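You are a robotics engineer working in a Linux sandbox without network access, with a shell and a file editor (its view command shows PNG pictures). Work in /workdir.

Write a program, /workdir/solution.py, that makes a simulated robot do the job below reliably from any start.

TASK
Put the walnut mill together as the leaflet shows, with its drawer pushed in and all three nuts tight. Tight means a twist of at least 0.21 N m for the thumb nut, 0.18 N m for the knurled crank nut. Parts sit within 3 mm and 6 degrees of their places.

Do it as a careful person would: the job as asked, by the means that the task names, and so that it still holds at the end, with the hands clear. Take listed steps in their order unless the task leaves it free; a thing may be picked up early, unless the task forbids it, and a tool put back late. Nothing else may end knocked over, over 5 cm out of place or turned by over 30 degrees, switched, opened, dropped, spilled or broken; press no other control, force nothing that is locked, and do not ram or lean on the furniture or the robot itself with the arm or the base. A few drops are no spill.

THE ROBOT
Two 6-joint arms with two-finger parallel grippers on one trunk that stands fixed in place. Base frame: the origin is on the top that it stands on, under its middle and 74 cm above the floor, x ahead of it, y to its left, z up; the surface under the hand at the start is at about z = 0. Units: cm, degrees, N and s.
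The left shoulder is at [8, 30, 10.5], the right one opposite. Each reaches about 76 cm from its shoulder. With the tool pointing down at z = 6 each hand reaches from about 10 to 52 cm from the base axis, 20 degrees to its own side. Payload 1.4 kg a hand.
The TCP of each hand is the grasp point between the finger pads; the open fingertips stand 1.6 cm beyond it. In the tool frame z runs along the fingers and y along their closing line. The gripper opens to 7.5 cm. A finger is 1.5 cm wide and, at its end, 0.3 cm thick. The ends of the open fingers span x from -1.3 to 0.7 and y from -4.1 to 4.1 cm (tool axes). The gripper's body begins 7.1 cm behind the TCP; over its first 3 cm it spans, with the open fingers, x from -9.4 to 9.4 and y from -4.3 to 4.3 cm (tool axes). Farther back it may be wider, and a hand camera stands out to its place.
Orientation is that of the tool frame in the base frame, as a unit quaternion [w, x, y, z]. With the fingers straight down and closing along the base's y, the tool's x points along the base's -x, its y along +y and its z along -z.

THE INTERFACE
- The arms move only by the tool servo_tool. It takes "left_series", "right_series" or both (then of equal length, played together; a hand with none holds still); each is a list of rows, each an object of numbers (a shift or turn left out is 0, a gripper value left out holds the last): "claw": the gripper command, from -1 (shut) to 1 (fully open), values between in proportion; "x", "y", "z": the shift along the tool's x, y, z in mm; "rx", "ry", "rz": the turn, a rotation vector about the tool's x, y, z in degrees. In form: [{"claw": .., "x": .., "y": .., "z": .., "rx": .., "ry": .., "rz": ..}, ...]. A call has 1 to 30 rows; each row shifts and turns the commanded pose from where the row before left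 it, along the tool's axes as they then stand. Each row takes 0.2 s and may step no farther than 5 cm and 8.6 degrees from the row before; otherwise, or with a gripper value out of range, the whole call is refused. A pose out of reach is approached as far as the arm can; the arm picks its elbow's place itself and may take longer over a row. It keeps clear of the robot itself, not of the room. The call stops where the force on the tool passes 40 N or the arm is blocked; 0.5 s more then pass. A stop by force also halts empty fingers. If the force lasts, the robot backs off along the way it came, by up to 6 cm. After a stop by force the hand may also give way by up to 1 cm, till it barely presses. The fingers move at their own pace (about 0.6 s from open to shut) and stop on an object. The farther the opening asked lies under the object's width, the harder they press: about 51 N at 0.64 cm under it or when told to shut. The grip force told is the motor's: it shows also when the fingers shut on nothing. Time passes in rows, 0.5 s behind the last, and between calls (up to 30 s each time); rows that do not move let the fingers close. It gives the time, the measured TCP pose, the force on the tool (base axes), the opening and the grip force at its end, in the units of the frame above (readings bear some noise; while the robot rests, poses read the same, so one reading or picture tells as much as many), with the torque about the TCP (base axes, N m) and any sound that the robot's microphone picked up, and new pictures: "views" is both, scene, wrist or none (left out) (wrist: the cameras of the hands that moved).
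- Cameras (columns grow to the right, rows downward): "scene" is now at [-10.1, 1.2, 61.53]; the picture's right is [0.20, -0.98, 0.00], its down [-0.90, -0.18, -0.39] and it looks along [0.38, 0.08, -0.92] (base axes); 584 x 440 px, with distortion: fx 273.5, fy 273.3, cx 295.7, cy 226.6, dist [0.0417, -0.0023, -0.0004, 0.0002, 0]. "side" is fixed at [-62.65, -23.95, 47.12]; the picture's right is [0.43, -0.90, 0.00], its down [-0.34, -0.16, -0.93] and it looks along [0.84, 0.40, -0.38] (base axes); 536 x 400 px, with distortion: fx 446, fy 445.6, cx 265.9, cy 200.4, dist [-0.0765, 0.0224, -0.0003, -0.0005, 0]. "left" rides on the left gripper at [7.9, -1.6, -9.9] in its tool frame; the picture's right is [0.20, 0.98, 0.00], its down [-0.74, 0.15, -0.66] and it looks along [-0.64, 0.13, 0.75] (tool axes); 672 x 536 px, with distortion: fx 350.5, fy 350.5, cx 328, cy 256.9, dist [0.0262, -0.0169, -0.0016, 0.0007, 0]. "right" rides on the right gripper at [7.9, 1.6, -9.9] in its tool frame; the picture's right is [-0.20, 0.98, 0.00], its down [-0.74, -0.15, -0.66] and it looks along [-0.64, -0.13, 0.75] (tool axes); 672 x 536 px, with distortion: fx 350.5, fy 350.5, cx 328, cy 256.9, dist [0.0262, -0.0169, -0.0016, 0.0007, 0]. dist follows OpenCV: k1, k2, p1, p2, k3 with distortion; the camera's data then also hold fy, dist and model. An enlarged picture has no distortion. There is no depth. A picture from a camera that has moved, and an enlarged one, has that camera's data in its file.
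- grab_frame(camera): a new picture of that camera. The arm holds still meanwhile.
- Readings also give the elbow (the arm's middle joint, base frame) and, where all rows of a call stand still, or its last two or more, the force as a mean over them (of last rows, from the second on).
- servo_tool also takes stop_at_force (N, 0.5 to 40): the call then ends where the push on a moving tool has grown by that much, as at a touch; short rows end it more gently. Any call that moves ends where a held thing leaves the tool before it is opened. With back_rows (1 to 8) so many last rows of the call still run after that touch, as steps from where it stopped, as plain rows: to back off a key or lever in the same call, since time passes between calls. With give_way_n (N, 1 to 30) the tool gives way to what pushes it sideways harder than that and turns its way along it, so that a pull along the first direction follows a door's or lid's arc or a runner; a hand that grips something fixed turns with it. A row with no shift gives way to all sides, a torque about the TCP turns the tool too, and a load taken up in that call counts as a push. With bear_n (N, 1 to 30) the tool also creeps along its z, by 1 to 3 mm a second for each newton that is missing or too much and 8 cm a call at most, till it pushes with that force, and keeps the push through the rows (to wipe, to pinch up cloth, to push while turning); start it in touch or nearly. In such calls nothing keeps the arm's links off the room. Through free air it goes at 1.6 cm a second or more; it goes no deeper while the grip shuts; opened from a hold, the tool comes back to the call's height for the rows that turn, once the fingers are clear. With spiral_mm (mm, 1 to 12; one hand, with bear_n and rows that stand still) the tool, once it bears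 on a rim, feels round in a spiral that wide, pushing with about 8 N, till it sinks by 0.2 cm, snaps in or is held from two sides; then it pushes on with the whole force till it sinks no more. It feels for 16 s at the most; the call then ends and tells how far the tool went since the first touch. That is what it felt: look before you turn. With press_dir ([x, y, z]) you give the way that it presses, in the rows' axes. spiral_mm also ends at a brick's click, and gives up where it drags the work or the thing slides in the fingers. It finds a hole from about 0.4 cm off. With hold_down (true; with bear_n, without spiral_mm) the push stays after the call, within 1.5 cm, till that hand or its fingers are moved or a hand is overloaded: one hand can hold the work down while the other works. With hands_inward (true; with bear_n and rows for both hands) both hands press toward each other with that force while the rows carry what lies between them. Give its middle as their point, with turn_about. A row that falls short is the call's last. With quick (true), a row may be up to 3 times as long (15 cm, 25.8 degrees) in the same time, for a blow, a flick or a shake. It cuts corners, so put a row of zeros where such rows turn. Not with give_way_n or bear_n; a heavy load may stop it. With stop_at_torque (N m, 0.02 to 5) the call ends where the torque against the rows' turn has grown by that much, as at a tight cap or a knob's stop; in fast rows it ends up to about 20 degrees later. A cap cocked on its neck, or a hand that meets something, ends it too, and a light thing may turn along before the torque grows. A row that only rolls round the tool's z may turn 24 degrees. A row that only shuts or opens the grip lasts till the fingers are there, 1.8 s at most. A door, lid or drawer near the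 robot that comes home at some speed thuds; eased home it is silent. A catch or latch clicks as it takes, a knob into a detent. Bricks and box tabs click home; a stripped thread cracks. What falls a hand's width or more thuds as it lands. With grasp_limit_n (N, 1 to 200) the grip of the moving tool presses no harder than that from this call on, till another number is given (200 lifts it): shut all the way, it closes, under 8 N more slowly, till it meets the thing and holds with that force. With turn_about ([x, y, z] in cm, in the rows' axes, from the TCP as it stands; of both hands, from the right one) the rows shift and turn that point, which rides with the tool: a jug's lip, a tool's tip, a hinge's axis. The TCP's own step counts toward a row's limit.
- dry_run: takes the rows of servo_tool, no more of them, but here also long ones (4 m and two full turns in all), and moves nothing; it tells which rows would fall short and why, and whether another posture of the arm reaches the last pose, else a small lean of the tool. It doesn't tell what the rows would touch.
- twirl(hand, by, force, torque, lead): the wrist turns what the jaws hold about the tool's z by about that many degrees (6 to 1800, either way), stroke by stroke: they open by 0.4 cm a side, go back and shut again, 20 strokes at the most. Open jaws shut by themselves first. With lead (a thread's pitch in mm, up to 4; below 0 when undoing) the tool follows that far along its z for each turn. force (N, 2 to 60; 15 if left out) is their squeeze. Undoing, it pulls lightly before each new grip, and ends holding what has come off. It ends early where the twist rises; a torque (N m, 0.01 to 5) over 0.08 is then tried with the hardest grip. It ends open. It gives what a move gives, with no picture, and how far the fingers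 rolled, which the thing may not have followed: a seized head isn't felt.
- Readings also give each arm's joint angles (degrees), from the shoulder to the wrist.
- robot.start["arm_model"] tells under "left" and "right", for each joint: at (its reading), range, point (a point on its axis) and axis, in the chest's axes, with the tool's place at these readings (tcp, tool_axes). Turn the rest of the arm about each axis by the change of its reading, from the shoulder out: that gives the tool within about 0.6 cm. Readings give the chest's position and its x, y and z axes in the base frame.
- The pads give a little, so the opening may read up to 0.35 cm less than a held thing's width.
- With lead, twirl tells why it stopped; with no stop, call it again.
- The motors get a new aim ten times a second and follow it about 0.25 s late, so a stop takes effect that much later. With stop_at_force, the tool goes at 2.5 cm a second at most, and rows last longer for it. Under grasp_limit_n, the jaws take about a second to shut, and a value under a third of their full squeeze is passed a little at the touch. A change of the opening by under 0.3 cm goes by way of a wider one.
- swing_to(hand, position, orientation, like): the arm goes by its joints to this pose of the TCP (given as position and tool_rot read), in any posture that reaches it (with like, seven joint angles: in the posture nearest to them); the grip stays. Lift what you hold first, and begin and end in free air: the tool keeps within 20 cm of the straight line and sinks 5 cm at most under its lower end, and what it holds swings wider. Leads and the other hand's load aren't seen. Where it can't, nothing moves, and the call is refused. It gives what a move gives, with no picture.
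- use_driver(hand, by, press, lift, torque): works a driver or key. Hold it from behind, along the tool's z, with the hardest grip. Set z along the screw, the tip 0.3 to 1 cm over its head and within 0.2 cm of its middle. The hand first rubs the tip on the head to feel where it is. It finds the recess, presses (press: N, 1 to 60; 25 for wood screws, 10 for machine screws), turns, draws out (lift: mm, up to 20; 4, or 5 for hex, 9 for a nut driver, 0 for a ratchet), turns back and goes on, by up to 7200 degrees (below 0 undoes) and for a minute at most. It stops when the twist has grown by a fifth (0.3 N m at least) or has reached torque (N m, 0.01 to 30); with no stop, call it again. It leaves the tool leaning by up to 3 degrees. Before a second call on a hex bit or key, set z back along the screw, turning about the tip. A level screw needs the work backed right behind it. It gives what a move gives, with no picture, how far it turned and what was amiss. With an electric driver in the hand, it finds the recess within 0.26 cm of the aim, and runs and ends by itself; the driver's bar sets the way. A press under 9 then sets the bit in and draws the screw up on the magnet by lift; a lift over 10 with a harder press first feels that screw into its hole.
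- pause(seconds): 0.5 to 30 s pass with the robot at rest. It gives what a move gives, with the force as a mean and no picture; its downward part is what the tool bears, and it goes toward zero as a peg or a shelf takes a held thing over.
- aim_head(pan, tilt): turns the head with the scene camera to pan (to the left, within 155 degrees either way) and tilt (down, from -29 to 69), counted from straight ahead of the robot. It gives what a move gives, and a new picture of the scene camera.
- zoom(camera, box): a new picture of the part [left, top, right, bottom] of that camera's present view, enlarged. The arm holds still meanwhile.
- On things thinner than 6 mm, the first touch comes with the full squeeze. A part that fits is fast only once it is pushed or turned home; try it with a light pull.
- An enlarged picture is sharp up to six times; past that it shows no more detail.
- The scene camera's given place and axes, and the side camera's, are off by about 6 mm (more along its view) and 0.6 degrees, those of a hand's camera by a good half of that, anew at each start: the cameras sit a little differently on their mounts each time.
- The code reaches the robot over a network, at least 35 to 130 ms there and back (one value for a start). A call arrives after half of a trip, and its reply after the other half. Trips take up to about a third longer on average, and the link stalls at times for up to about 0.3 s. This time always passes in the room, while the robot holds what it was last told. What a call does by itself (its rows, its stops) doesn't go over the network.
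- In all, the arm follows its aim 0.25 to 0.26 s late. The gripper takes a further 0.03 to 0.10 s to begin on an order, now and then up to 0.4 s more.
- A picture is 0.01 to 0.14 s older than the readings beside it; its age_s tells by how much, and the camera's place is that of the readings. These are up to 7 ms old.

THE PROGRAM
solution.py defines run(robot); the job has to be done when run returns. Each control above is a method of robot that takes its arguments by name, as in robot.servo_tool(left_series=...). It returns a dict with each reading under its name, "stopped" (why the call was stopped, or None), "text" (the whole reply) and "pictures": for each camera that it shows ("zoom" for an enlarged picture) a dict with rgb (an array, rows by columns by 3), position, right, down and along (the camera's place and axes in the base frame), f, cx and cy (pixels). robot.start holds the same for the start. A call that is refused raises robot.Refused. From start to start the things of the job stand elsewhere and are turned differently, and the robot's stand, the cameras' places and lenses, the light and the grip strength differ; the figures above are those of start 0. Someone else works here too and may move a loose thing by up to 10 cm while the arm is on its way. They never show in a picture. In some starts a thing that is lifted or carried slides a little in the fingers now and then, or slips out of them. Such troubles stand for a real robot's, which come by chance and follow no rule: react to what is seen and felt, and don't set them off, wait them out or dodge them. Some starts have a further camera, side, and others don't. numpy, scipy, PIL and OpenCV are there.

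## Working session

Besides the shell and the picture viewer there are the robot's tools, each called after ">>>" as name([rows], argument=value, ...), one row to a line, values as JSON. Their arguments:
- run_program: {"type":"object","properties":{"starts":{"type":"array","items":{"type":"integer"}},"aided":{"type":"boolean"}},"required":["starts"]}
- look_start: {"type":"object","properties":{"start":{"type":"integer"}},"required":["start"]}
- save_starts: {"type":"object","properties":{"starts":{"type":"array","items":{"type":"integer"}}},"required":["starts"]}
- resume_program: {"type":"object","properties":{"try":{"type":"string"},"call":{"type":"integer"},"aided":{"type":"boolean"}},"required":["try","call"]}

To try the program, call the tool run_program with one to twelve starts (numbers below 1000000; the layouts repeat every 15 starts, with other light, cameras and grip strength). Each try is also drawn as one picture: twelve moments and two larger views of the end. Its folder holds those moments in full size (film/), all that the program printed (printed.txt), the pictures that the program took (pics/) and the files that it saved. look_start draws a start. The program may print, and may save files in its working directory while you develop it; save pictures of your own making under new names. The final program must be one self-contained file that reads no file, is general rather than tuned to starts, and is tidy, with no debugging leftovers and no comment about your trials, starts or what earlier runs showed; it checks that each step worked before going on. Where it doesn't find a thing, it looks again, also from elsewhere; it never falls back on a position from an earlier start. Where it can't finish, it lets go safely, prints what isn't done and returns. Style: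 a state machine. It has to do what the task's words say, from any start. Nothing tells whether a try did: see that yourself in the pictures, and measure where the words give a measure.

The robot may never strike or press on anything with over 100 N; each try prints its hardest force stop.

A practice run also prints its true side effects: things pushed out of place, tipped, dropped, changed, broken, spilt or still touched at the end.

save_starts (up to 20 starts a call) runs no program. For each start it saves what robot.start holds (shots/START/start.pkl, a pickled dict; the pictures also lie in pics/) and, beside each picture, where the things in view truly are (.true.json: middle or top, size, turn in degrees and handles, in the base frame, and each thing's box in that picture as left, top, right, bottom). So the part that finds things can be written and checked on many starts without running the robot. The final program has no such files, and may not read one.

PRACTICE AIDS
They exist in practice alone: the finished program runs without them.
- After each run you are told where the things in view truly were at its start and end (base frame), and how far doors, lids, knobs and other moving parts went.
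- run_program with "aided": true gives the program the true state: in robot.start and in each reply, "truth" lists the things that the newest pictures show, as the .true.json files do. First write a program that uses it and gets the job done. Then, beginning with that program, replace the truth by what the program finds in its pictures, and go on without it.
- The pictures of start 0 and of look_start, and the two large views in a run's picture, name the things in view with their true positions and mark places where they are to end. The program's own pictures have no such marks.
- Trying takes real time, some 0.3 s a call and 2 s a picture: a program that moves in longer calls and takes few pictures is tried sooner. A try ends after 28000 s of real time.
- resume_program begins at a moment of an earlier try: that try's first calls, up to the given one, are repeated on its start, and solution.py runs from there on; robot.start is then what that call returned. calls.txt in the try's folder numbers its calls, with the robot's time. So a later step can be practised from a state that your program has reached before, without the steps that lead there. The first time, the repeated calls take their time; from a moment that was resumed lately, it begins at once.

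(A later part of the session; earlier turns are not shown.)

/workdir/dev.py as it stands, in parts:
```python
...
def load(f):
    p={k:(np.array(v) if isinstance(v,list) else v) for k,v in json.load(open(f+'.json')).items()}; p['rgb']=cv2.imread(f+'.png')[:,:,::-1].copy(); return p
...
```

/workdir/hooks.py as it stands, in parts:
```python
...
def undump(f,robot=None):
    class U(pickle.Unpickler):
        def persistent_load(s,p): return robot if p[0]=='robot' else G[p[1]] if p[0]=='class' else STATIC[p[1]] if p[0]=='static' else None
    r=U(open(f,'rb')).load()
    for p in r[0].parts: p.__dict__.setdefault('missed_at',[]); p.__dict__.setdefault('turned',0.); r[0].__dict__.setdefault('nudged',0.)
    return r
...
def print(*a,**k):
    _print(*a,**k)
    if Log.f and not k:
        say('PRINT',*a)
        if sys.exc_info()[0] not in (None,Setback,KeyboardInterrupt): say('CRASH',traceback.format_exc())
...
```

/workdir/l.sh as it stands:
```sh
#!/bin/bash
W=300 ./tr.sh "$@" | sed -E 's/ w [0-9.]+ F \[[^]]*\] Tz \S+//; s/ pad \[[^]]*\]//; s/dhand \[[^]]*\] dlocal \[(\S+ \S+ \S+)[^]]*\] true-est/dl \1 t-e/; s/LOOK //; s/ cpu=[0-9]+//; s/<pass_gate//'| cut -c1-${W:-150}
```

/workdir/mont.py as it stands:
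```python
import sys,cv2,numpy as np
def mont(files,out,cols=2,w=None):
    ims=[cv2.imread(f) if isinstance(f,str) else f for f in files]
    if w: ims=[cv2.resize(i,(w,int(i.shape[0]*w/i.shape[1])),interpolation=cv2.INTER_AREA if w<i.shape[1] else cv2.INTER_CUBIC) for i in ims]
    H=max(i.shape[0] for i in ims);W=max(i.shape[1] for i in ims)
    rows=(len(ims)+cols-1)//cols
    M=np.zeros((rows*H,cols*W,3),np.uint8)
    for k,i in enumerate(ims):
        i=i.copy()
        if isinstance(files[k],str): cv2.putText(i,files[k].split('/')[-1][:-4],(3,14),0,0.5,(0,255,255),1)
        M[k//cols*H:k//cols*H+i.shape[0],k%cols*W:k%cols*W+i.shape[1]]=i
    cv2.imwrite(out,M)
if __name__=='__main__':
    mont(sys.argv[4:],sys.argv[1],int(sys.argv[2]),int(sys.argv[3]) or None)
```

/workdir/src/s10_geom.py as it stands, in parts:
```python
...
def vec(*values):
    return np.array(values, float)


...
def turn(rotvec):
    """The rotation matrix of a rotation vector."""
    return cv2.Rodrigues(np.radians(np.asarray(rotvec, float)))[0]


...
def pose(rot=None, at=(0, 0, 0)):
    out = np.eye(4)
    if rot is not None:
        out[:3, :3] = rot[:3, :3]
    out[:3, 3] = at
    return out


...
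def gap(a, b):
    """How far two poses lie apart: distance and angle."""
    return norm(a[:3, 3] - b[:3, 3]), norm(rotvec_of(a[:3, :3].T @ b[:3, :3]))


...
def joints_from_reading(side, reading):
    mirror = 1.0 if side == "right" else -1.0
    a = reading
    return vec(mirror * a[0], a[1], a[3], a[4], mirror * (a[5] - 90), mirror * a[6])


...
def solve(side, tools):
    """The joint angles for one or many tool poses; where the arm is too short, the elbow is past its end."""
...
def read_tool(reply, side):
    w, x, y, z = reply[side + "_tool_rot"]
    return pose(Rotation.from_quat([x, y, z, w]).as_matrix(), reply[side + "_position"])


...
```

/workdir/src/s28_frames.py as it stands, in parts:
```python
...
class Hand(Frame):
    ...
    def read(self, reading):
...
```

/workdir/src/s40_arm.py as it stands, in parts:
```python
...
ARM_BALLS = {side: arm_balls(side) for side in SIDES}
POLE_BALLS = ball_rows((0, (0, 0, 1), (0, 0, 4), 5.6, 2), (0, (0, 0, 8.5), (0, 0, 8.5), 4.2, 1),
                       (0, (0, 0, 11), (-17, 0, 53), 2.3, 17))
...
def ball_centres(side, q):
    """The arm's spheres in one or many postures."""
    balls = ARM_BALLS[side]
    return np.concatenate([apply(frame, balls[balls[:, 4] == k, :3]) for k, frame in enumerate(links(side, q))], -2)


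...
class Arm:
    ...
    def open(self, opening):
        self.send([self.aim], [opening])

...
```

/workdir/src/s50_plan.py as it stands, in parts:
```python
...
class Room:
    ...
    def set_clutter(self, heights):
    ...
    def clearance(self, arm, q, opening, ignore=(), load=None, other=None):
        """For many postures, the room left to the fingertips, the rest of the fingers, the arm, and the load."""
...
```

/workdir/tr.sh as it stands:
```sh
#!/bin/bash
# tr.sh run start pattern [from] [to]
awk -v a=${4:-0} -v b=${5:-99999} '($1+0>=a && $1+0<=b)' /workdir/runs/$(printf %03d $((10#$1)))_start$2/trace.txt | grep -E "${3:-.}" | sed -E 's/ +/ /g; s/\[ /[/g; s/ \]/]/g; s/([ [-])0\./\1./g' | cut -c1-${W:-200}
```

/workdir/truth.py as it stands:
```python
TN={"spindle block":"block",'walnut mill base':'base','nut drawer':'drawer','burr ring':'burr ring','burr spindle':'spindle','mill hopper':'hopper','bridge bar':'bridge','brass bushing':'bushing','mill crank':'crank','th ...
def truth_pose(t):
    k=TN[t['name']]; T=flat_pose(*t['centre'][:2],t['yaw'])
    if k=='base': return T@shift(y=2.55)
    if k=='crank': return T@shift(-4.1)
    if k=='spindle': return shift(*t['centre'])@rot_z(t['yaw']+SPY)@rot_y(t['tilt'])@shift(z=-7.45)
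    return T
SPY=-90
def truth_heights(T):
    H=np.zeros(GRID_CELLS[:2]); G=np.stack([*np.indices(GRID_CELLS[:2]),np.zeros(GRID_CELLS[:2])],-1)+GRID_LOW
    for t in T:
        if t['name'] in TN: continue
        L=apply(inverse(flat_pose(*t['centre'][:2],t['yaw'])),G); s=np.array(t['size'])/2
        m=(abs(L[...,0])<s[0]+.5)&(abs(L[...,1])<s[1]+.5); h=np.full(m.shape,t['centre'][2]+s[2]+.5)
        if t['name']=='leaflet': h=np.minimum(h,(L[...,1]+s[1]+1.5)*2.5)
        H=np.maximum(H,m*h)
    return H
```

>>> run_program(starts=[53,54,59,47,45,46,48,51], aided=true)

```text
start 53: the program ran to its end; ended at 1371 s after 963 calls; force stops 0; side effects: none; picture: runs/032_start53/film.png
truly, at the start (base frame, cm): walnut mill base middle [16.1, 13.7, 9.4], turned -86.0 degrees; nut drawer middle [24.2, 34.9, 2.3], turned 132.0 degrees; burr ring middle [6.6, 53.3, 1.0], turned 113.0 degrees; burr spindle middle [43.7, 22.1, 1.2], turned 36.0 degrees; mill hopper middle [46.1, 55.3, 2.7], turned 89.0 degrees; bridge bar middle [38.8, -7.3, 0.5], turned -95.0 degrees; brass bushing middle [40.5, 40.2, 1.1], turned -121.0 degrees; mill crank middle [13.5, -8.4, 2.2], turned 102.0 degrees; thumb nut middle [31.6, 23.3, 0.7], turned 91.0 degrees; thumb nut middle [47.2, 11.8, 0.7], turned -80.0 degrees; knurled crank nut middle [53.5, -2.7, 0.7], turned 84.0 degrees; bag of walnuts middle [57.0, -23.0, 9.5], turned -102.0 degrees; leaflet middle [62.2, 21.7, 13.3], turned -91.0 degrees; spindle block middle [40.5, 7.0, 1.5], turned -90.0 degrees; tea tin middle [59.0, -50.5, 5.8], turned -79.0 degrees; chocolate baklava middle [43.2, -58.1, 1.7], turned -60.0 degrees
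truly, at the end (base frame, cm): walnut mill base middle [16.1, 13.7, 9.4], turned -86.0 degrees; nut drawer middle [16.3, 13.8, 3.9], turned -86.0 degrees; burr ring middle [18.6, 13.8, 10.8], turned -86.0 degrees; burr spindle middle [18.5, 13.8, 14.1], turned 175.0 degrees; mill hopper middle [18.7, 13.7, 13.3], turned 51.0 degrees; bridge bar middle [18.5, 13.8, 16.5], turned -86.0 degrees; brass bushing middle [18.5, 13.7, 17.2], turned -125.0 degrees; mill crank middle [13.5, -8.4, 2.2], turned 102.0 degrees; thumb nut middle [34.6, 14.3, 0.7], turned 100.0 degrees; thumb nut middle [18.9, 8.6, 17.7], turned 29.0 degrees; knurled crank nut middle [53.5, -2.7, 0.7], turned 84.0 degrees; spindle block middle [40.5, 7.0, 1.5], turned -90.0 degrees; leaflet middle [62.2, 21.7, 13.3], turned -91.0 degrees
choose: no burr ring is to be seen
insert: the spindle does not go on
fetch: the thumb nut is not where it was
fetch: the thumb nut is not where it was
fetch: the thumb nut is not where it was
fetch: the thumb nut is not where it was
fetch: the thumb nut is not where it was
until 7 2214

start 54: the program ran to its end; ended at 1581 s after 1016 calls; force stops 0; side effects: none; picture: runs/032_start54/film.png
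truly, at the start (base frame, cm): walnut mill base middle [30.5, 10.0, 9.4], turned 50.0 degrees; nut drawer middle [51.9, 21.6, 2.3], turned 123.0 degrees; burr ring middle [57.9, 37.0, 1.0], turned 133.0 degrees; burr spindle middle [15.5, 17.6, 1.2], turned 142.0 degrees; mill hopper middle [66.4, 27.6, 2.7], turned -37.0 degrees; bridge bar middle [20.8, -22.4, 0.5], turned -101.0 degrees; brass bushing middle [47.1, 34.8, 1.1], turned -161.0 degrees; mill crank middle [8.5, -7.1, 2.2], turned -81.0 degrees; thumb nut middle [9.4, 2.7, 0.7], turned -143.0 degrees; thumb nut middle [-2.8, -10.4, 0.7], turned 122.0 degrees; knurled crank nut middle [18.8, 2.3, 0.7], turned 33.0 degrees; bag of walnuts middle [17.0, -42.4, 9.5], turned -147.0 degrees; spindle block middle [26.5, -9.5, 1.5], turned -135.0 degrees; leaflet middle [55.3, -7.4, 13.3], turned -128.0 degrees; cinnamon tin middle [82.7, 23.3, 6.4], turned -124.0 degrees
truly, at the end (base frame, cm): walnut mill base middle [30.5, 10.0, 9.4], turned 50.0 degrees; nut drawer middle [30.3, 10.1, 3.9], turned 50.0 degrees; burr ring middle [28.6, 11.6, 10.8], turned 50.0 degrees; burr spindle middle [28.7, 11.6, 14.1], turned 25.0 degrees; mill hopper middle [28.7, 11.6, 13.3], turned -82.0 degrees; bridge bar middle [28.6, 11.7, 16.5], turned -130.0 degrees; brass bushing middle [28.7, 11.7, 17.1], turned -175.0 degrees; mill crank middle [30.7, 8.0, 21.4], turned -62.0 degrees; thumb nut middle [32.0, 15.7, 17.7], turned -112.0 degrees; thumb nut middle [25.2, 7.6, 17.7], turned 68.0 degrees; knurled crank nut middle [28.8, 11.6, 20.7], turned -62.0 degrees; bag of walnuts middle [17.0, -42.4, 9.5], turned -147.0 degrees; spindle block middle [26.5, -9.5, 1.5], turned -135.0 degrees
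The mill is put together.

start 59: the program ran to its end; ended at 1607 s after 1026 calls; force stops 0; side effects: none; picture: runs/032_start59/film.png
truly, at the start (base frame, cm): walnut mill base middle [20.6, 17.8, 9.4], turned 6.0 degrees; nut drawer middle [21.1, 39.6, 2.3], turned 124.0 degrees; burr ring middle [20.7, 60.9, 1.0], turned -107.0 degrees; burr spindle middle [41.5, 38.3, 1.2], turned -35.0 degrees; mill hopper middle [43.7, 56.8, 2.7], turned 125.0 degrees; bridge bar middle [36.8, -6.7, 0.5], turned 109.0 degrees; brass bushing middle [30.3, 51.3, 1.1], turned 111.0 degrees; mill crank middle [48.6, -4.5, 2.2], turned -77.0 degrees; thumb nut middle [35.5, 24.1, 0.7], turned 124.0 degrees; thumb nut middle [44.5, 17.5, 0.7], turned -15.0 degrees; knurled crank nut middle [22.5, 1.8, 0.7], turned -118.0 degrees; bag of walnuts middle [57.0, -23.0, 9.5], turned -102.0 degrees; chocolate baklava middle [43.2, -58.1, 1.7], turned -60.0 degrees; spindle block middle [40.5, 7.0, 1.5], turned -90.0 degrees; baklava tray middle [33.0, -66.0, 0.6], turned -90.0 degrees; cinnamon tin middle [57.0, 70.0, 6.4], turned -79.0 degrees
truly, at the end (base frame, cm): walnut mill base middle [20.7, 17.9, 9.4], turned 6.0 degrees; nut drawer middle [20.7, 18.1, 3.9], turned 6.0 degrees; burr ring middle [20.5, 20.4, 10.8], turned -174.0 degrees; burr spindle middle [20.5, 20.3, 14.1], turned -160.0 degrees; mill hopper middle [20.5, 20.3, 13.3], turned 8.0 degrees; bridge bar middle [20.5, 20.4, 16.5], turned -174.0 degrees; brass bushing middle [20.5, 20.3, 17.1], turned 48.0 degrees; mill crank middle [22.1, 16.5, 21.4], turned -68.0 degrees; thumb nut middle [15.1, 19.8, 17.7], turned 64.0 degrees; thumb nut middle [25.7, 20.9, 17.7],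 turned -7.0 degrees; knurled crank nut middle [20.5, 20.3, 20.7], turned -113.0 degrees; bag of walnuts middle [57.0, -23.0, 9.5], turned -102.0 degrees; tea tin middle [59.0, -50.5, 5.8], turned -79.0 degrees; leaflet middle [61.4, 24.0, 13.3], turned -90.0 degrees; walnut baklava middle [36.4, -58.1, 1.7], turned -60.0 degrees; pistachio baklava middle [29.6, -58.1, 1.7], turned -60.0 degrees
screw: the fingers met something at the thumb nut
The mill is put together.

start 47: the program ran to its end; ended at 390 s after 300 calls; force stops 0; side effects: mill burr is still touched; picture: runs/032_start47/film.png
truly, at the start (base frame, cm): walnut mill base middle [17.1, -5.4, 9.4], turned -67.0 degrees; nut drawer middle [28.5, 16.9, 2.3], turned -94.0 degrees; burr ring middle [35.1, 37.9, 1.0], turned 146.0 degrees; burr spindle middle [46.2, -25.3, 1.2], turned 160.0 degrees; mill hopper middle [43.3, 4.5, 2.7], turned -32.0 degrees; bridge bar middle [19.7, -37.8, 0.5], turned -90.0 degrees; brass bushing middle [13.8, 13.6, 1.1], turned -138.0 degrees; mill crank middle [47.4, -42.1, 2.2], turned -117.0 degrees; thumb nut middle [32.6, -20.8, 0.7], turned 65.0 degrees; thumb nut middle [20.8, -49.0, 0.7], turned -134.0 degrees; knurled crank nut middle [17.3, 8.2, 0.7], turned 73.0 degrees; spindle block middle [41.1, -22.2, 1.5], turned -92.0 degrees; cinnamon tin middle [57.0, 40.0, 6.4], turned -79.0 degrees; bag of walnuts middle [57.0, -53.0, 9.5], turned -102.0 degrees; leaflet middle [61.7, -5.3, 13.3], turned -90.0 degrees
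truly, at the end (base frame, cm): walnut mill base middle [16.3, -5.7, 9.4], turned -66.0 degrees; nut drawer middle [16.5, -5.5, 3.9], turned -66.0 degrees; burr ring middle [18.3, -3.1, 13.9], turned 114.0 degrees; burr spindle middle [46.2, -25.3, 1.2], turned 160.0 degrees; mill hopper middle [43.3, 4.5, 2.7], turned -32.0 degrees; bridge bar middle [19.7, -37.8, 0.5], turned -90.0 degrees; brass bushing middle [13.8, 13.6, 1.1], turned -138.0 degrees; mill crank middle [47.4, -42.1, 2.2], turned -117.0 degrees; thumb nut middle [32.6, -20.8, 0.7], turned 65.0 degrees; thumb nut middle [20.8, -49.0, 0.7], turned -134.0 degrees; knurled crank nut middle [17.3, 8.2, 0.7], turned 73.0 degrees; spindle block middle [41.1, -22.2, 1.5], turned -92.0 degrees; leaflet middle [61.7, -5.3, 13.3], turned -90.0 degrees
survey: the left arm was stopped on its way
nudge: the left arm was stopped on its way
insert: the right arm was stopped on its way
unload: the right arm finds no clear way
unload: the right arm finds no clear way
unload: the right arm finds no clear way
unload: the right arm finds no clear way
until 1 595

start 45: the program ran to its end; ended at 2339 s after 1533 calls; force stops 0; side effects: none; picture: runs/032_start45/film.png
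truly, at the start (base frame, cm): walnut mill base middle [28.7, 10.0, 9.4], turned -131.0 degrees; nut drawer middle [49.1, 19.0, 2.3], turned -114.0 degrees; burr ring middle [41.8, 46.5, 1.0], turned 126.0 degrees; burr spindle middle [-7.0, -9.9, 1.2], turned 51.0 degrees; mill hopper middle [45.5, 36.1, 2.7], turned -45.0 degrees; bridge bar middle [15.1, -19.8, 0.5], turned -7.0 degrees; brass bushing middle [41.6, 0.4, 1.1], turned -69.0 degrees; mill crank middle [5.5, -5.6, 2.2], turned -136.0 degrees; thumb nut middle [16.4, 20.4, 0.7], turned 61.0 degrees; thumb nut middle [33.5, -5.9, 0.7], turned -134.0 degrees; knurled crank nut middle [30.6, 34.2, 0.7], turned 67.0 degrees; bag of walnuts middle [17.0, -42.4, 9.5], turned -147.0 degrees; spindle block middle [26.5, -9.5, 1.5], turned -135.0 degrees; leaflet middle [59.3, -2.9, 13.3], turned -138.0 degrees; cinnamon tin middle [82.7, 23.3, 6.4], turned -124.0 degrees
truly, at the end (base frame, cm): walnut mill base middle [28.7, 10.0, 9.4], turned -131.0 degrees; nut drawer middle [28.9, 9.9, 3.9], turned -132.0 degrees; burr ring middle [30.6, 8.3, 10.8], turned 49.0 degrees; burr spindle middle [30.6, 8.2, 14.1], turned 41.0 degrees; mill hopper middle [30.6, 8.2, 13.3], turned -18.0 degrees; bridge bar middle [30.5, 8.2, 16.5], turned -132.0 degrees; brass bushing middle [30.6, 8.2, 17.1], turned -87.0 degrees; mill crank middle [33.7, 5.3, 21.3], turned -44.0 degrees; thumb nut middle [27.0, 4.3, 17.7], turned 139.0 degrees; thumb nut middle [34.1, 12.3, 17.7], turned 150.0 degrees; knurled crank nut middle [30.7, 8.2, 20.7], turned 1.0 degrees; bag of walnuts middle [17.0, -42.4, 9.5], turned -147.0 degrees; spindle block middle [26.5, -9.5, 1.5], turned -135.0 degrees; tea tin middle [-1.1, -63.3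, 5.8], turned -124.0 degrees
fetch: the hopper is not where it was
fetch: the bridge sits badly in the hand
fetch: the thumb nut is not where it was
fetch: the thumb nut is not where it was
insert: the crank does not sit right
insert: the crank does not sit right
insert: the crank nut does not go on
set_down: the left arm was stopped on its way
set_down: the left arm was stopped on its way
until 12 4203

start 46: the program ran to its end; ended at 1685 s after 1090 calls; force stops 0; side effects: none; picture: runs/032_start46/film.png
truly, at the start (base frame, cm): walnut mill base middle [29.1, 14.8, 9.4], turned 85.0 degrees; nut drawer middle [42.3, 29.3, 2.3], turned -131.0 degrees; burr ring middle [56.0, 33.6, 1.0], turned -82.0 degrees; burr spindle middle [9.9, 5.6, 1.2], turned 49.0 degrees; mill hopper middle [61.3, 22.2, 2.7], turned -38.0 degrees; bridge bar middle [17.7, -20.9, 0.5], turned -132.0 degrees; brass bushing middle [39.2, -0.8, 1.1], turned -131.0 degrees; mill crank middle [4.1, -17.8, 2.2], turned 43.0 degrees; thumb nut middle [20.3, 2.7, 0.7], turned -137.0 degrees; thumb nut middle [23.0, -3.5, 0.7], turned -144.0 degrees; knurled crank nut middle [43.7, 4.8, 0.7], turned 14.0 degrees; bag of walnuts middle [17.0, -42.4, 9.5], turned -147.0 degrees; spindle block middle [26.5, -9.5, 1.5], turned -135.0 degrees; leaflet middle [48.9, -12.3, 13.3], turned -141.0 degrees; cinnamon tin middle [82.7, 23.3, 6.4], turned -124.0 degrees
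truly, at the end (base frame, cm): walnut mill base middle [29.2, 14.8, 9.4], turned 85.0 degrees; nut drawer middle [28.9, 14.9, 3.9], turned 85.0 degrees; burr ring middle [26.7, 15.0, 10.8], turned -95.0 degrees; burr spindle middle [26.7, 15.0, 14.1], turned 96.0 degrees; mill hopper middle [26.7, 14.9, 13.3], turned -87.0 degrees; bridge bar middle [26.6, 15.0, 16.5], turned 85.0 degrees; brass bushing middle [26.7, 15.0, 17.1], turned -80.0 degrees; mill crank middle [30.8, 15.8, 21.4], turned 11.0 degrees; thumb nut middle [26.2, 9.7, 17.7], turned -129.0 degrees; thumb nut middle [27.1, 20.3, 17.7], turned -172.0 degrees; knurled crank nut middle [26.7, 15.1, 20.7], turned -124.0 degrees; bag of walnuts middle [17.0, -42.4, 9.5], turned -147.0 degrees; leaflet middle [48.9, -12.3, 13.3], turned -141.0 degrees
insert: the left arm was stopped on its way
unload: the left arm was stopped on its way
The mill is put together.

start 48: the program ran to its end; ended at 1164 s after 778 calls; force stops 0; side effects: mill crank is still touched; picture: runs/032_start48/film.png
truly, at the start (base frame, cm): walnut mill base middle [34.8, 4.0, 9.4], turned 128.0 degrees; nut drawer middle [52.6, 46.2, 2.3], turned -70.0 degrees; burr ring middle [44.8, 30.8, 1.0], turned 67.0 degrees; burr spindle middle [22.1, 20.7, 1.2], turned 120.0 degrees; mill hopper middle [66.4, 17.9, 2.7], turned -32.0 degrees; bridge bar middle [12.7, -13.4, 0.5], turned -14.0 degrees; brass bushing middle [65.0, 40.0, 1.1], turned 149.0 degrees; mill crank middle [-6.1, -9.6, 2.2], turned -27.0 degrees; thumb nut middle [28.9, -25.7, 0.7], turned -150.0 degrees; thumb nut middle [13.9, 9.9, 0.7], turned 34.0 degrees; knurled crank nut middle [44.4, 17.9, 0.7], turned -1.0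 degrees; spindle block middle [26.5, -9.5, 1.5], turned -135.0 degrees; bag of walnuts middle [17.0, -42.4, 9.5], turned -147.0 degrees; leaflet middle [53.8, -10.3, 13.3], turned -131.0 degrees; cinnamon tin middle [82.7, 23.3, 6.4], turned -124.0 degrees
truly, at the end (base frame, cm): walnut mill base middle [34.8, 3.9, 9.4], turned 128.0 degrees; nut drawer middle [34.6, 3.7, 3.9], turned 128.0 degrees; burr ring middle [32.8, 2.4, 10.8], turned -53.0 degrees; burr spindle middle [32.8, 2.4, 14.1], turned 90.0 degrees; mill hopper middle [32.8, 2.3, 13.3], turned -110.0 degrees; bridge bar middle [32.8, 2.4, 16.5], turned -53.0 degrees; brass bushing middle [32.8, 2.4, 17.1], turned 76.0 degrees; mill crank middle [-1.4, -5.6, 32.7], turned -32.0 degrees; thumb nut middle [36.1, -1.8, 17.7], turned -115.0 degrees; thumb nut middle [29.6, 6.6, 17.7], turned 68.0 degrees; knurled crank nut middle [17.9, -3.7, 0.7], turned -89.0 degrees; spindle block middle [26.5, -9.5, 1.5], turned -135.0 degrees
insert: the right arm was stopped on its way
set_down: the right arm was stopped on its way
set_down: the right arm was stopped on its way
set_down: the right arm was stopped on its way
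set_down: the right arm was stopped on its way
until 9 1933

start 51: the program ran to its end; ended at 1762 s after 1172 calls; force stops 0; side effects: none; picture: runs/032_start51/film.png
truly, at the start (base frame, cm): walnut mill base middle [31.3, 20.0, 9.4], turned -98.0 degrees; nut drawer middle [41.4, 41.1, 2.3], turned -65.0 degrees; burr ring middle [67.6, 32.4, 1.0], turned 18.0 degrees; burr spindle middle [30.0, -12.0, 1.2], turned 74.0 degrees; mill hopper middle [72.9, 18.8, 2.7], turned -107.0 degrees; bridge bar middle [22.3, -11.8, 0.5], turned 124.0 degrees; brass bushing middle [49.8, 52.5, 1.1], turned 42.0 degrees; mill crank middle [32.0, -28.8, 2.2], turned 46.0 degrees; thumb nut middle [45.8, 9.4, 0.7], turned 124.0 degrees; thumb nut middle [15.9, 8.6, 0.7], turned 63.0 degrees; knurled crank nut middle [34.3, -0.4, 0.7], turned 93.0 degrees; bag of walnuts middle [20.5, -38.9, 9.5], turned -147.0 degrees; spindle block middle [30.1, -6.0, 1.5], turned -135.0 degrees; leaflet middle [57.4, -9.5, 13.3], turned -135.0 degrees; tea tin middle [2.5, -59.8, 5.8], turned -124.0 degrees
truly, at the end (base frame, cm): walnut mill base middle [31.3, 20.0, 9.4], turned -97.0 degrees; nut drawer middle [31.6, 20.1, 3.9], turned -97.0 degrees; burr ring middle [33.8, 19.8, 10.8], turned -97.0 degrees; burr spindle middle [33.7, 19.7, 14.1], turned 121.0 degrees; mill hopper middle [33.8, 19.8, 13.3], turned -157.0 degrees; bridge bar middle [33.8, 19.8, 16.5], turned 83.0 degrees; brass bushing middle [33.7, 19.7, 17.1], turned -81.0 degrees; mill crank middle [30.2, 17.5, 21.4], turned -148.0 degrees; thumb nut middle [34.4, 25.0, 17.7], turned 57.0 degrees; thumb nut middle [33.1, 14.5, 17.7], turned 53.0 degrees; knurled crank nut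 middle [33.7, 19.7, 20.7], turned 121.0 degrees; bag of walnuts middle [20.5, -38.9, 9.5], turned -147.0 degrees; spindle block middle [30.1, -6.0, 1.5], turned -135.0 degrees; leaflet middle [57.4, -9.5, 13.3], turned -135.0 degrees
insert: the hopper does not go on
The mill is put together.
```

```bash
cd /workdir; grep -c CRASH runs/032*/trace.txt | tr '\n' ' '; echo; for s in 47 48 46 45; do echo == $s; grep -B3 "was stopped on its way" runs/032_start$s/trace.txt | grep -v -e PRINT -e '^--' -e STATE| sed -E 's/ +/ /g; s/ w [0-9.]+//; s/ Tz.*//' | cut -c1-170 | head -n 12; done; grep -e NONE -e ERR /tmp/feas2.txt | cut -c1-300; wc -l /tmp/feas2.txt
```

```text
runs/032_start45/trace.txt:0 runs/032_start46/trace.txt:0 runs/032_start47/trace.txt:0 runs/032_start48/trace.txt:0 runs/032_start51/trace.txt:0 runs/032_start53/trace.txt:0 runs/032_start54/trace.txt:0 runs/032_start59/trace.txt:0 
== 47
105 move<travel l 38 pad [31.19 43.35 33.68] lag [-0.75 1.25 -1.78] F [ 1.7 -2.3 -7. ]
106 move<travel l 3 pad [31.21 43.37 33.79] lag [-0.73 1.27 -1.67] F [ 0. -1.3 -1.7]
175 move<travel l 34 pad [11.78 3.31 11.16] lag [ 0.93 -1.61 1.75] F [-0.4 -0.2 0.2]
176 move<travel l 3 pad [11.8 3.31 11.16] lag [ 0.95 -1.61 1.75] F [ 0.3 -0.7 0.3]
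270 !! right hand out of reach, approached as far as the arm can: row 18 (row 18: the arm can't take that pose from this posture; short by 0.3 cm and 1.0 degrees)
271 !! stopped in row 2 (right hand): the force on the tool changed by as much as was asked; the commanded pose now lies on the row's line, as far along as the tool got
271 move<travel r 39 pad [ 17.83 -22.05 35.93] lag [0. 0. 0.] F [ 0.5 0.6 -0.1]
== 48
756 !! right hand out of reach, approached as far as the arm can: row 24 (row 24: the arm would meet the robot's body; short by 2.2 cm and 3.0 degrees)
757 !! stopped in row 2 (right hand): the force on the tool changed by as much as was asked; the commanded pose now lies on the row's line, as far along as the tool got
757 move<travel r 48 pad [-4.65 -3.31 34.03] lag [0. 0. 0.] F [-0.9 1.5 1.1]
762 !! right hand out of reach, approached as far as the arm can: row 1 (row 1: the arm would meet the robot's body; short by 0.8 cm and 2.0 degrees)
763 !! stopped in row 2 (right hand): the force on the tool changed by as much as was asked; the commanded pose now lies on the row's line, as far along as the tool got
763 move<travel r 27 pad [-5.09 -3.26 33.69] lag [0. 0. 0.] F [-2.3 2.3 5.6]
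767 !! right hand out of reach, approached as far as the arm can: row 1 (row 1: the arm would meet the robot's body; short by 0.9 cm and 2.0 degrees)
768 !! stopped in row 2 (right hand): the force on the tool changed by as much as was asked; the commanded pose now lies on the row's line, as far along as the tool got
768 move<travel r 22 pad [-4.91 -3.13 33.14] lag [0. 0. 0.] F [-1.9 0.2 0.5]
772 !! right hand out of reach, approached as far as the arm can: row 1 (row 1: the arm would meet the robot's body; short by 1.2 cm and 2.0 degrees)
773 !! stopped in row 2 (right hand): the force on the tool changed by as much as was asked; the commanded pose now lies on the row's line, as far along as the tool got
773 move<travel r 25 pad [-4.82 -3.22 32.75] lag [0. 0. 0.] F [ 0.6 0.1 -0.6]
== 46
585 !! left hand out of reach, approached as far as the arm can: row 2 (row 2: joint 4 at its end (1 is at the shoulder); short by 3.4 cm and 5.0 degrees)
586 !! stopped in row 1 (left hand): the force on the tool changed by as much as was asked; the commanded pose now lies on the row's line, as far along as the tool got
586 move<travel l 38 pad [13.28 16.75 39.1 ] lag [0. 0. 0.] F [-0.6 -0.3 -4.9]
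594 !! left hand out of reach, approached as far as the arm can: row 6 (row 6: joint 4 at its end (1 is at the shoulder); short by 0.3 cm and 8.0 degrees)
595 !! stopped in row 1 (left hand): the force on the tool changed by as much as was asked; the commanded pose now lies on the row's line, as far along as the tool got
595 move<travel l 91 pad [ 9.96 17.25 35.54] lag [0. 0. 0.] F [0.7 0.6 0.2]
== 45
1230 move<travel l 27 pad [11.52 -0.28 2.26] lag [-4.39 3.67 -3.58] F [0.5 0.4 1.3]
1231 move<travel l 3 pad [11.54 -0.25 2.22] lag [-4.38 3.7 -3.62] F [0.3 1. 0.2]
1236 move<travel l 18 pad [13.93 -0.18 3.29] lag [-1.95 3.61 -2.76] F [-0.6 1. -0.1]
1237 move<travel l 3 pad [13.93 -0.18 3.3 ] lag [-1.95 3.61 -2.75] F [-0.6 1.5 -1.3]
8 23  drawer:<1.1>L12@5/l3 burr ri:NONE spindle:L11>R5@70 hopper:L4@50 bridge:R3@35 bushing:L3@35 thumb n:R2@40/r5@36x105 thumb n:R6@45/l9@30x75 crank:R9>R3@40 crank n:R3@40/l11@36x68 92s
8 23 [-0.3   0.24  0.  ] drawer:<0.9>L12@5/l3 burr ri:NONE spindle:L11>R4@70 hopper:L4@50 bridge:R3@35 bushing:L3@35 thumb n:R2@40/r5@36x105 thumb n:R6@45/l10@30x60 crank:L9@40 crank n:R3@40/l11@42x60 125s
8 23 [-0.38 -0.01 -0.  ] drawer:<0.9>L12@5/l3 burr ri:NONE spindle:L11>R5@70 hopper:L4@50 bridge:R3@35 bushing:L3@35 thumb n:R2@40/r5@36x105 thumb n:R6@45/l10@30x60 crank:R9>R3@40 crank n:R3@40/l11@42x68 97s
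57 /tmp/feas2.txt
```

```bash
cd /workdir && cat > rows.py <<'EOF'
exec(open('/workdir/dev.py').read())
run,st,n=int(sys.argv[1]),sys.argv[2],int(sys.argv[3]); ev=int(sys.argv[5]) if len(sys.argv)>5 else 3; n2=int(sys.argv[4]) if len(sys.argv)>4 else n
L=pickle.load(open(f'/workdir/runs/{run:03d}_start{st}/log.pkl','rb'))
prev=[r for k,_,_,r in L if k<n and 'left_position' in r][-1]; T=None
for k,nm,kw,r in L:
    if n<=k<=n2 and nm=='servo_tool':
        side='left' if 'left_series' in kw else 'right'
        if T is None: T=read_tool(prev,side); print('from',joints_from_reading(side,prev[side+'_joint angles']),solve(side,T).round(1))
        for i,row in enumerate(kw[side+'_series']):
            T=T@pose(turn(vec(row['rx'],row['ry'],row['rz'])),vec(row['x'],row['y'],row['z'])/10)
            if i%ev==0 or i==len(kw[side+'_series'])-1: print('  ',i+1,T[:3,3].round(1),solve(side,T).round())
        print(k,'to',r[side+'_position'],joints_from_reading(side,r[side+'_joint angles']))
EOF
python3 rows.py 32 45 1230 1230 4; python3 rows.py 32 47 104 105 5;  python3 rows.py 32 47 174 175 5; ./l.sh 32 47 '.' 95 104
```

```text
from [-27.1  -4.8  89.9  66.7  33.1  37. ] [-27.1  -4.8  90.   66.7  33.1  37. ]
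   1 [30.7  9.6 23.9] [-27.  -6.  90.  66.  34.  37.]
   5 [29.6  9.1 28.4] [-27. -11.  87.  65.  37.  35.]
   9 [28.5  6.  28.9] [-33. -10.  87.  60.  34.  22.]
   13 [23.5  2.6 23.9] [-50. -14. 100.  51.  18.   9.]
   17 [23.  -0.6 17.6] [-57. -13. 113.  35.   9.   1.]
   21 [22.  -3.4 12.3] [-62.  -8. 122.  21.   5.  -3.]
   25 [20.1 -5.2  5.7] [-67.  -2. 133.   3.   1.  -7.]
   27 [20.  -5.2  5.4] [-67.  -2. 133.   2.   1.  -7.]
1230 to [12.01, 1.24, 2.42] [-73.7  -8.8 139.9  17.5   2.8 -19.7]
from [-87.4 -40.3 144.9  19.6   0.4  66.3] [-87.5 -40.4 145.   19.5   0.3  66.2]
   1 [11.1  1.8 14.3] [-88. -41. 146.  20.   0.  65.]
   6 [12.5  4.5 12.2] [-83. -44. 149.  24.   1.  54.]
   11 [18.9  5.7 20.3] [-63. -44. 135.  30.   9.  45.]
   16 [25.8 10.8 23.6] [-43. -44. 128.  32.  11.  36.]
   21 [30.8 18.  26.7] [-22. -42. 122.  35.  13.  26.]
   26 [33.1 25.8 29.4] [ -3. -41. 117.  37.  15.  17.]
   30 [33.3 33.  31.8] [ 14. -40. 112.  38.  16.  10.]
104 to [33.29, 33.04, 31.83] [ 14.6 -39.6 111.6  38.5  16.2   9.8]
   1 [32.9 35.3 32.5] [ 20. -39. 110.  39.  16.   7.]
   6 [30.7 41.9 34.7] [ 36. -38. 106.  40.  17.  -0.]
   8 [30.5 42.3 34.9] [ 37. -38. 105.  40.  17.  -1.]
105 to [30.52, 42.38, 34.79] [ 37.5 -37.5 105.3  40.5  17.7  -0.5]
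from [ 24.1 -35.6  99.2  43.7   0.4  -0.6] [ 24.1 -35.6  99.2  43.6   0.3  -0.7]
   1 [31.7 40.  36.3] [ 22. -36. 101.  43.   1.   1.]
   6 [33.9 32.5 32.7] [  5. -38. 109.  39.   4.  15.]
   11 [34.  25.4 29.4] [ -9. -40. 117.  35.   7.  27.]
   16 [31.6 17.1 25.3] [-26. -42. 126.  31.  11.  42.]
   21 [26.6  9.9 21.1] [-42. -43. 135.  27.  16.  57.]
   26 [20.8  5.6 17.5] [-55. -45. 143.  24.  20.  71.]
   30 [14.5  3.3 14.1] [-67. -45. 149.  22.  24.  83.]
174 to [14.62, 3.36, 14.33] [-66.5 -45.1 148.7  22.6  23.9  82.9]
   1 [13.2  3.  13.5] [-69. -45. 151.  21.  25.  86.]
   4 [12.   2.9 12.8] [-71. -45. 152.  21.  26.  88.]
175 to [11.84, 2.93, 12.86] [-71.3 -45.4 151.7  21.5  25.2  87.2]
95 !! stopped in row 3 (left hand): the arm was blocked (hand on something outside); the commanded pose is now the measured one
95 press<shove l 3 lag [. . .] 
97 press<shove l 42 lag [-1.68 3. -4.98] 
98 relax<shove l 4 lag [-.21 -.09 .07] 
99 press<draw_back l 4 lag [.46 -.53 .65] 
100 relax<let_go l 4 lag [.05 -.05 -.02] 
101 move<let_go l 7 lag [.33 -.71 .81] 
102 move<let_go l 3 lag [.34 -.71 .81] 
103 open<draw_back l 1 lag [.33 -.63 .78] 
103 STATE survey drawer t=172 
```

```bash
cd /workdir && W=210 ./l.sh 32 45 '!!|PRINT' 0 1600;  ./l.sh 32 45 '.' 1205 1232; cat > /tmp/a.py <<'EOF'
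exec(open('/workdir/dev.py').read())
for d in ['030_start40','030_start43','031_start86','032_start54','032_start51']:
    L=pickle.load(open(f'runs/{d}/log.pkl','rb')); tr={int(l.split()[0]):l.split()[1] for l in open(f'runs/{d}/trace.txt') if '<' in l.split()[1]}
    s,_=undump(f'runs/{d}/ck/0000_prepare.pkl'); T={k:a.told for k,a in s.arms.items()}; Gp=[]
    for k,nm,kw,r in L:
        if nm!='servo_tool': continue
        side='left' if 'left_series' in kw else 'right'
        if r['stopped'] or 'short' in r['text']: print(k,r['stopped']); break
        for row in kw[side+'_series']: T[side]=T[side]@pose(turn(vec(row['rx'],row['ry'],row['rz'])),vec(row['x'],row['y'],row['z'])/10)
        if tr.get(k)=='move<travel': Gp.append(gap(T[side],read_tool(r,side)))
    print(d,len(Gp),np.percentile(Gp,[50,90,100],axis=0).T.ravel())
EOF
python3 /tmp/a.py
```

```text
276 PRINT fetch: the hopper is not where it was
349 PRINT fetch: the bridge sits badly in the hand
655 PRINT fetch: the thumb nut is not where it was
683 PRINT fetch: the thumb nut is not where it was
967 PRINT insert: the crank does not sit right
1030 PRINT insert: the crank does not sit right
1221 PRINT insert: the crank nut does not go on
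1231 PRINT set_down: the left arm was stopped on its way
1237 PRINT set_down: the left arm was stopped on its way
1533 PRINT until 12 4203
1205 press<rub l 26 lag [.9 -.82 .86] off [.2 -.96 1.61] rot [.09 .24 -2.67]
1206 press l 5 lag [.11 -.03 .78] off [.23 -1.04 1.66] rot [-.77 -.81 -2.3]
1207 move l 4 lag [.13 -.05 -.12] off [.23 -1. 1.91] rot [.52 -.82 -4.95]
1210 True 13 crank n=0.00 .0/0.0/0.0 dl .08 . .01 t-e [-.43 -.76 .52] tilt 2/1.2
1211 press l 6 lag [-.01 -.01 .59] off [.12 -1. 1.71] rot [-.35 -.93 -2.74]
1212 press<rub l 26 lag [.79 -.77 .83] off [.11 -.92 1.67] rot [.16 -.08 -3.17]
1213 press l 5 lag [-.1 -.13 .82] off [.02 -1.13 1.69] rot [-.72 -.82 -3.16]
1214 move l 4 lag [-.01 -.09 .01] off [.02 -.89 2.04] rot [-.39 -.34 -2.01]
1215 move<settle l 1 lag [-.04 .04 .14] off [-.03 -.78 2.18] rot [-.37 -.25 -1.23]
1216 move<settle l 1 lag [.09 -.02 -.04] off [.09 -.81 2.01] rot [-.09 .38 -.94]
1217 move<settle l 1 lag [-.04 -.05 .1] off [-.01 -.86 2.13] rot [-.17 .29 -.54]
1218 move<settle l 1 lag [-.04 -.01 -.04] off [-.04 -.82 2.01] rot [-.08 .4 -.51]
1219 press l 6 lag [.14 -.1 .51] off [.15 -.9 1.67] rot [-.69 -.6 -.72]
1220 press<rub l 26 lag [.93 -.85 .84] off [.13 -.81 1.64] rot [.2 -.49 -1.15]
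1221 press l 5 lag [.16 -.1 .73] off [.18 -.91 1.65] rot [-.71 -1.29 -.84]
1221 PRINT insert: the crank nut does not go on
1221 STATE recover crank nut t=3219 
1221 STATE unload crank nut t=3219 
1222 relax<unload l 4 lag [-.12 -.04 .25] off [.06 -.95 1.91] rot [-.93 -1.57 -.81]
1226 True 7 crank n=0.00 .0/0.0/0.0/0.0 dl -.07 .05 -.04 t-e [-.45 -.66 .63] tilt 3/2.4
1227 move<unload l 9 lag [-.2 .79 -2.46] off [-.02 -.31 2.23] rot [2.5 .58 -1.62]
1228 move<unload l 3 lag [-.19 .82 -2.46] off [-.02 -.27 2.23] rot [2.77 .71 -1.66]
1229 move<travel r 20 lag [-.32 .28 -.15] 
1229 STATE set_down crank nut t=3249 
1230 move<travel l 27 lag [-4.39 3.67 -3.58] off [-4.75 3.75 1.19] rot [7.46 16.13 1.81]
1231 move<travel l 3 lag [-4.38 3.7 -3.62] off [-4.74 3.78 1.16] rot [7.54 16.44 2.04]
1231 PRINT set_down: the left arm was stopped on its way
1231 STATE recover crank nut t=3260 
1231 STATE unload crank nut t=3260 
1232 relax<unload l 4 lag [-2.3 .33 -.9] off [-7.21 4.1 .23] rot [7.35 28.06 3.82]
030_start40 59 [0.26 0.59 0.89 0.47 0.96 2.29]
030_start43 56 [0.31 0.82 1.32 0.5  0.96 2.62]
031_start86 51 [0.28 0.5  0.75 0.36 0.9  2.03]
032_start54 57 [0.31 0.6  1.14 0.58 0.96 2.37]
032_start51 67 [0.23 0.64 1.35 0.53 1.19 3.16]
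```

```bash
cd /workdir && python3 rows.py 32 46 584 585 3; python3 rows.py 32 47 270 270 3; python3 rows.py 32 48 756 756 3; cat > /tmp/a.py <<'EOF'
exec(open('/workdir/dev.py').read())
for f in ('0757_recover','0763_recover','0768_recover','0773_recover'):
    s,_=undump(f'runs/032_start48/ck/{f}.pkl'); s.room.set_clutter(s.room.heights); a=s.arms['right']; q=a.posture
    for nm,qq in (('true',q),('read',solve('right',a.hand.reading))):
        D=cdist(ball_centres('right',qq),POLE_BALLS[:,:3])-ARM_BALLS['right'][:,3:4]-POLE_BALLS[:,3]; i,j=np.unravel_index(D.argmin(),D.shape)
        print(f,nm,qq.round(),s.room.clearance(a,qq[None],a.width),D.min(),ARM_BALLS['right'][i],POLE_BALLS[j])
EOF
python3 /tmp/a.py; grep -h "body" runs/0[123]*/trace.txt | cut -c1-160 | head; grep -l -e swing_to -e dry_run exp/*
```

```text
from [ 23.2 -34.7  99.4  44.5  -0.9   2.1] [ 23.1 -34.7  99.4  44.5  -1.    2. ]
   1 [32.  40.8 36.3] [ 21. -34.  99.  44.  -2.   4.]
   4 [35.6 37.  37.5] [  8. -31.  98.  39.  -6.  14.]
   7 [36.5 33.8 38.4] [  0. -31.  97.  38.  -8.  17.]
   10 [34.7 29.8 39.5] [ -9. -33.  95.  42. -11.  11.]
   13 [30.7 24.6 41. ] [-23. -36.  91.  48. -16.   1.]
   16 [24.4 21.  42.7] [-41. -41.  87.  57. -21. -11.]
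   19 [18.9 21.1 43.9] [ 85. -25.  80. 194.  63. 143.]
   22 [16.1 23.  43.9] [ 96. -19.  81. 195.  42. 143.]
   25 [15.3 24.5 44. ] [ 86. -15.  80. 192.  45. 136.]
   28 [15.2 24.  43.3] [ 81. -15.  80. 190.  47. 133.]
   30 [14.7 20.3 40.9] [ 75. -23.  84. 184.  52. 130.]
584 to [14.65, 20.68, 40.94] [-100.5  -49.4   80.4   81.7  -48.1  -47.4]
   1 [14.  17.5 39.1] [ 25. -38.  77. 107.  68.  28.]
   4 [12.  12.3 31.8] [-101.  -42.  100.   72.  -43.  -43.]
   7 [11.4 11.3 29.3] [-104.  -40.  104.   72.  -45.  -43.]
   8 [11.4 11.3 29.2] [-104.  -40.  104.   72.  -45.  -43.]
585 to [13.41, 17.43, 39.29] [-106.7  -47.1   85.4   79.4  -50.2  -47.4]
from [-24.6 -33.2  99.9  45.8   2.4   0.5] [-24.6 -33.2  99.8  45.9   2.4   0.5]
   1 [ 31.4 -41.7  34.2] [-23. -33. 100.  46.   3.  -1.]
   4 [ 31.8 -38.1  32.3] [-10. -34. 103.  49.  10.  -7.]
   7 [ 31.3 -34.   30.3] [  5. -36. 106.  52.  17. -15.]
   10 [ 30.5 -31.7  30.2] [ 12. -37. 106.  54.  19. -16.]
   13 [ 27.4 -27.4  32.1] [ 22. -42. 103.  59.  16. -12.]
   16 [ 20.4 -23.4  34.5] [ 29. -50.  97.  67.   2.  -8.]
   19 [ 16.5 -22.4  35.9] [ -87.  -30.   90.  175.  -47. -155.]
   22 [ 13.1 -23.4  36.7] [-101.  -24.   94.  180.  -23. -168.]
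   25 [ 11.9 -23.5  36.1] [ -96.  -23.   94.  178.  -22. -165.]
   28 [ 12.3 -20.1  30.5] [ 20. -51.  97.  85. -32. -26.]
   30 [ 12.2 -17.8  26.7] [ 92. -48. 106.  80.  26.  12.]
270 to [17.32, -22.63, 35.42] [ 14.7 -50.4  92.3  74.  -18.1 -12.7]
from [128.1 -19.8 137.9  22.6  -1.2  -1.6] [128.1 -19.7 138.   22.5  -1.2  -1.5]
   1 [-12.7  -6.8   8.7] [129. -20. 136.  23.  -1.  -2.]
   4 [-14.6  -6.1  15.1] [131. -23. 127.  28.  -2.  -7.]
   7 [-15.9  -6.7  23.2] [134. -27. 116.  35.  -3. -14.]
   10 [-15.8  -7.3  26.3] [135. -28. 111.  39.  -3. -15.]
   13 [-14.1  -8.4  28.8] [134. -25. 100.  52.  -1. -12.]
   16 [-11.6 -10.4  31.7] [134. -22.  86.  68.   1.  -8.]
   19 [-10.5 -10.2  33. ] [132. -20.  81.  73.   1.  -8.]
   22 [-8.7 -5.6 35. ] [123. -17.  77.  68.   0. -11.]
   25 [-3.   1.5 38.7] [108. -13.  71.  61.  -1. -17.]
   28 [ 5.6  6.7 42.5] [ 92.  -8.  65.  54.  -3. -23.]
   30 [10.1  8.  44.2] [ 85.  -6.  62.  51.  -4. -25.]
756 to [-6.62, -2.9, 36.26] [117.  -16.1  75.2  66.    0.2 -13.2]
0757_recover true [112. -18.  78.  70.  -3. -15.] [[2.22 3.3  3.19 9.  ]] 5.708101212740524 [-8.3  4.2 -8.2  1.6  6. ] [-12.75   0.    42.5    2.3    0.  ]
0757_recover read [117. -16.  76.  66.   0. -13.] [[-0.11  1.26  3.87  9.  ]] 4.355510466986293 [-8.3  2.1 -8.2  1.6  6. ] [-13.81   0.    45.12   2.3    0.  ]
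0763_recover true [114. -18.  79.  69.  -1. -14.] [[1.82 2.88 3.31 9.  ]] 5.309268351688453 [-8.3  2.1 -8.2  1.6  6. ] [-12.75   0.    42.5    2.3    0.  ]
0763_recover read [117. -16.  77.  65.   0. -13.] [[-0.38  1.19  3.83  9.  ]] 4.316337884724628 [-8.3  2.1 -8.2  1.6  6. ] [-13.81   0.    45.12   2.3    0.  ]
0768_recover true [113. -19.  81.  68.  -2. -15.] [[1.76 2.67 3.04 9.  ]] 5.17117521536142 [-8.3  2.1 -8.2  1.6  6. ] [-12.75   0.    42.5    2.3    0.  ]
0768_recover read [117. -17.  78.  64.   0. -13.] [[-0.38  1.04  3.68  9.  ]] 4.192413064102621 [-8.3  2.1 -8.2  1.6  6. ] [-13.81   0.    45.12   2.3    0.  ]
0773_recover true [113. -19.  82.  68.  -2. -15.] [[1.89 2.64 2.93 9.  ]] 5.1282490144147195 [-8.3  2.1 -8.2  1.6  6. ] [-12.75   0.    42.5    2.3    0.  ]
0773_recover read [116. -17.  79.  64.  -0. -13.] [[-0.12  1.1   3.63  9.  ]] 4.188798627527357 [-8.3  2.1 -8.2  1.6  6. ] [-13.81   0.    45.12   2.3    0.  ]
640   !! left hand out of reach, approached as far as the arm can: row 2 (row 2: the arm would meet the robot's body; short by 0.9 cm and 0.0 degrees)
655   !! left hand out of reach, approached as far as the arm can: row 1 (row 1: the arm would meet the robot's body; short by 0.4 cm and 0.0 degrees)
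670   !! left hand out of reach, approached as far as the arm can: row 1 (row 1: the arm would meet the robot's body; short by 0.4 cm and 0.0 degrees)
270   !! left hand out of reach, approached as far as the arm can: row 3 (row 3: the arm would meet the robot's body; short by 0.2 cm and 5.0 degrees)
271   !! left hand out of reach, approached as far as the arm can: row 1 (row 1: the arm would meet the robot's body; short by 0.8 cm and 1.0 degrees)
272   !! left hand out of reach, approached as far as the arm can: row 1 (row 1: the arm would meet the robot's body; short by 0.7 cm and 1.0 degrees)
273   !! left hand out of reach, approached as far as the arm can: row 1 (row 1: the arm would meet the robot's body; short by 1.1 cm and 1.0 degrees)
274   !! left hand out of reach, approached as far as the arm can: row 1 (row 1: the arm would meet the robot's body; short by 1.1 cm and 1.0 degrees)
275   !! left hand out of reach, approached as far as the arm can: row 1 (row 1: the arm would meet the robot's body; short by 1.0 cm and 1.0 degrees)
276   !! left hand out of reach, approached as far as the arm can: row 1 (row 1: the arm would meet the robot's body; short by 1.2 cm and 1.0 degrees)
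exp/e1.py
exp/mv.py
exp/x3.py
```

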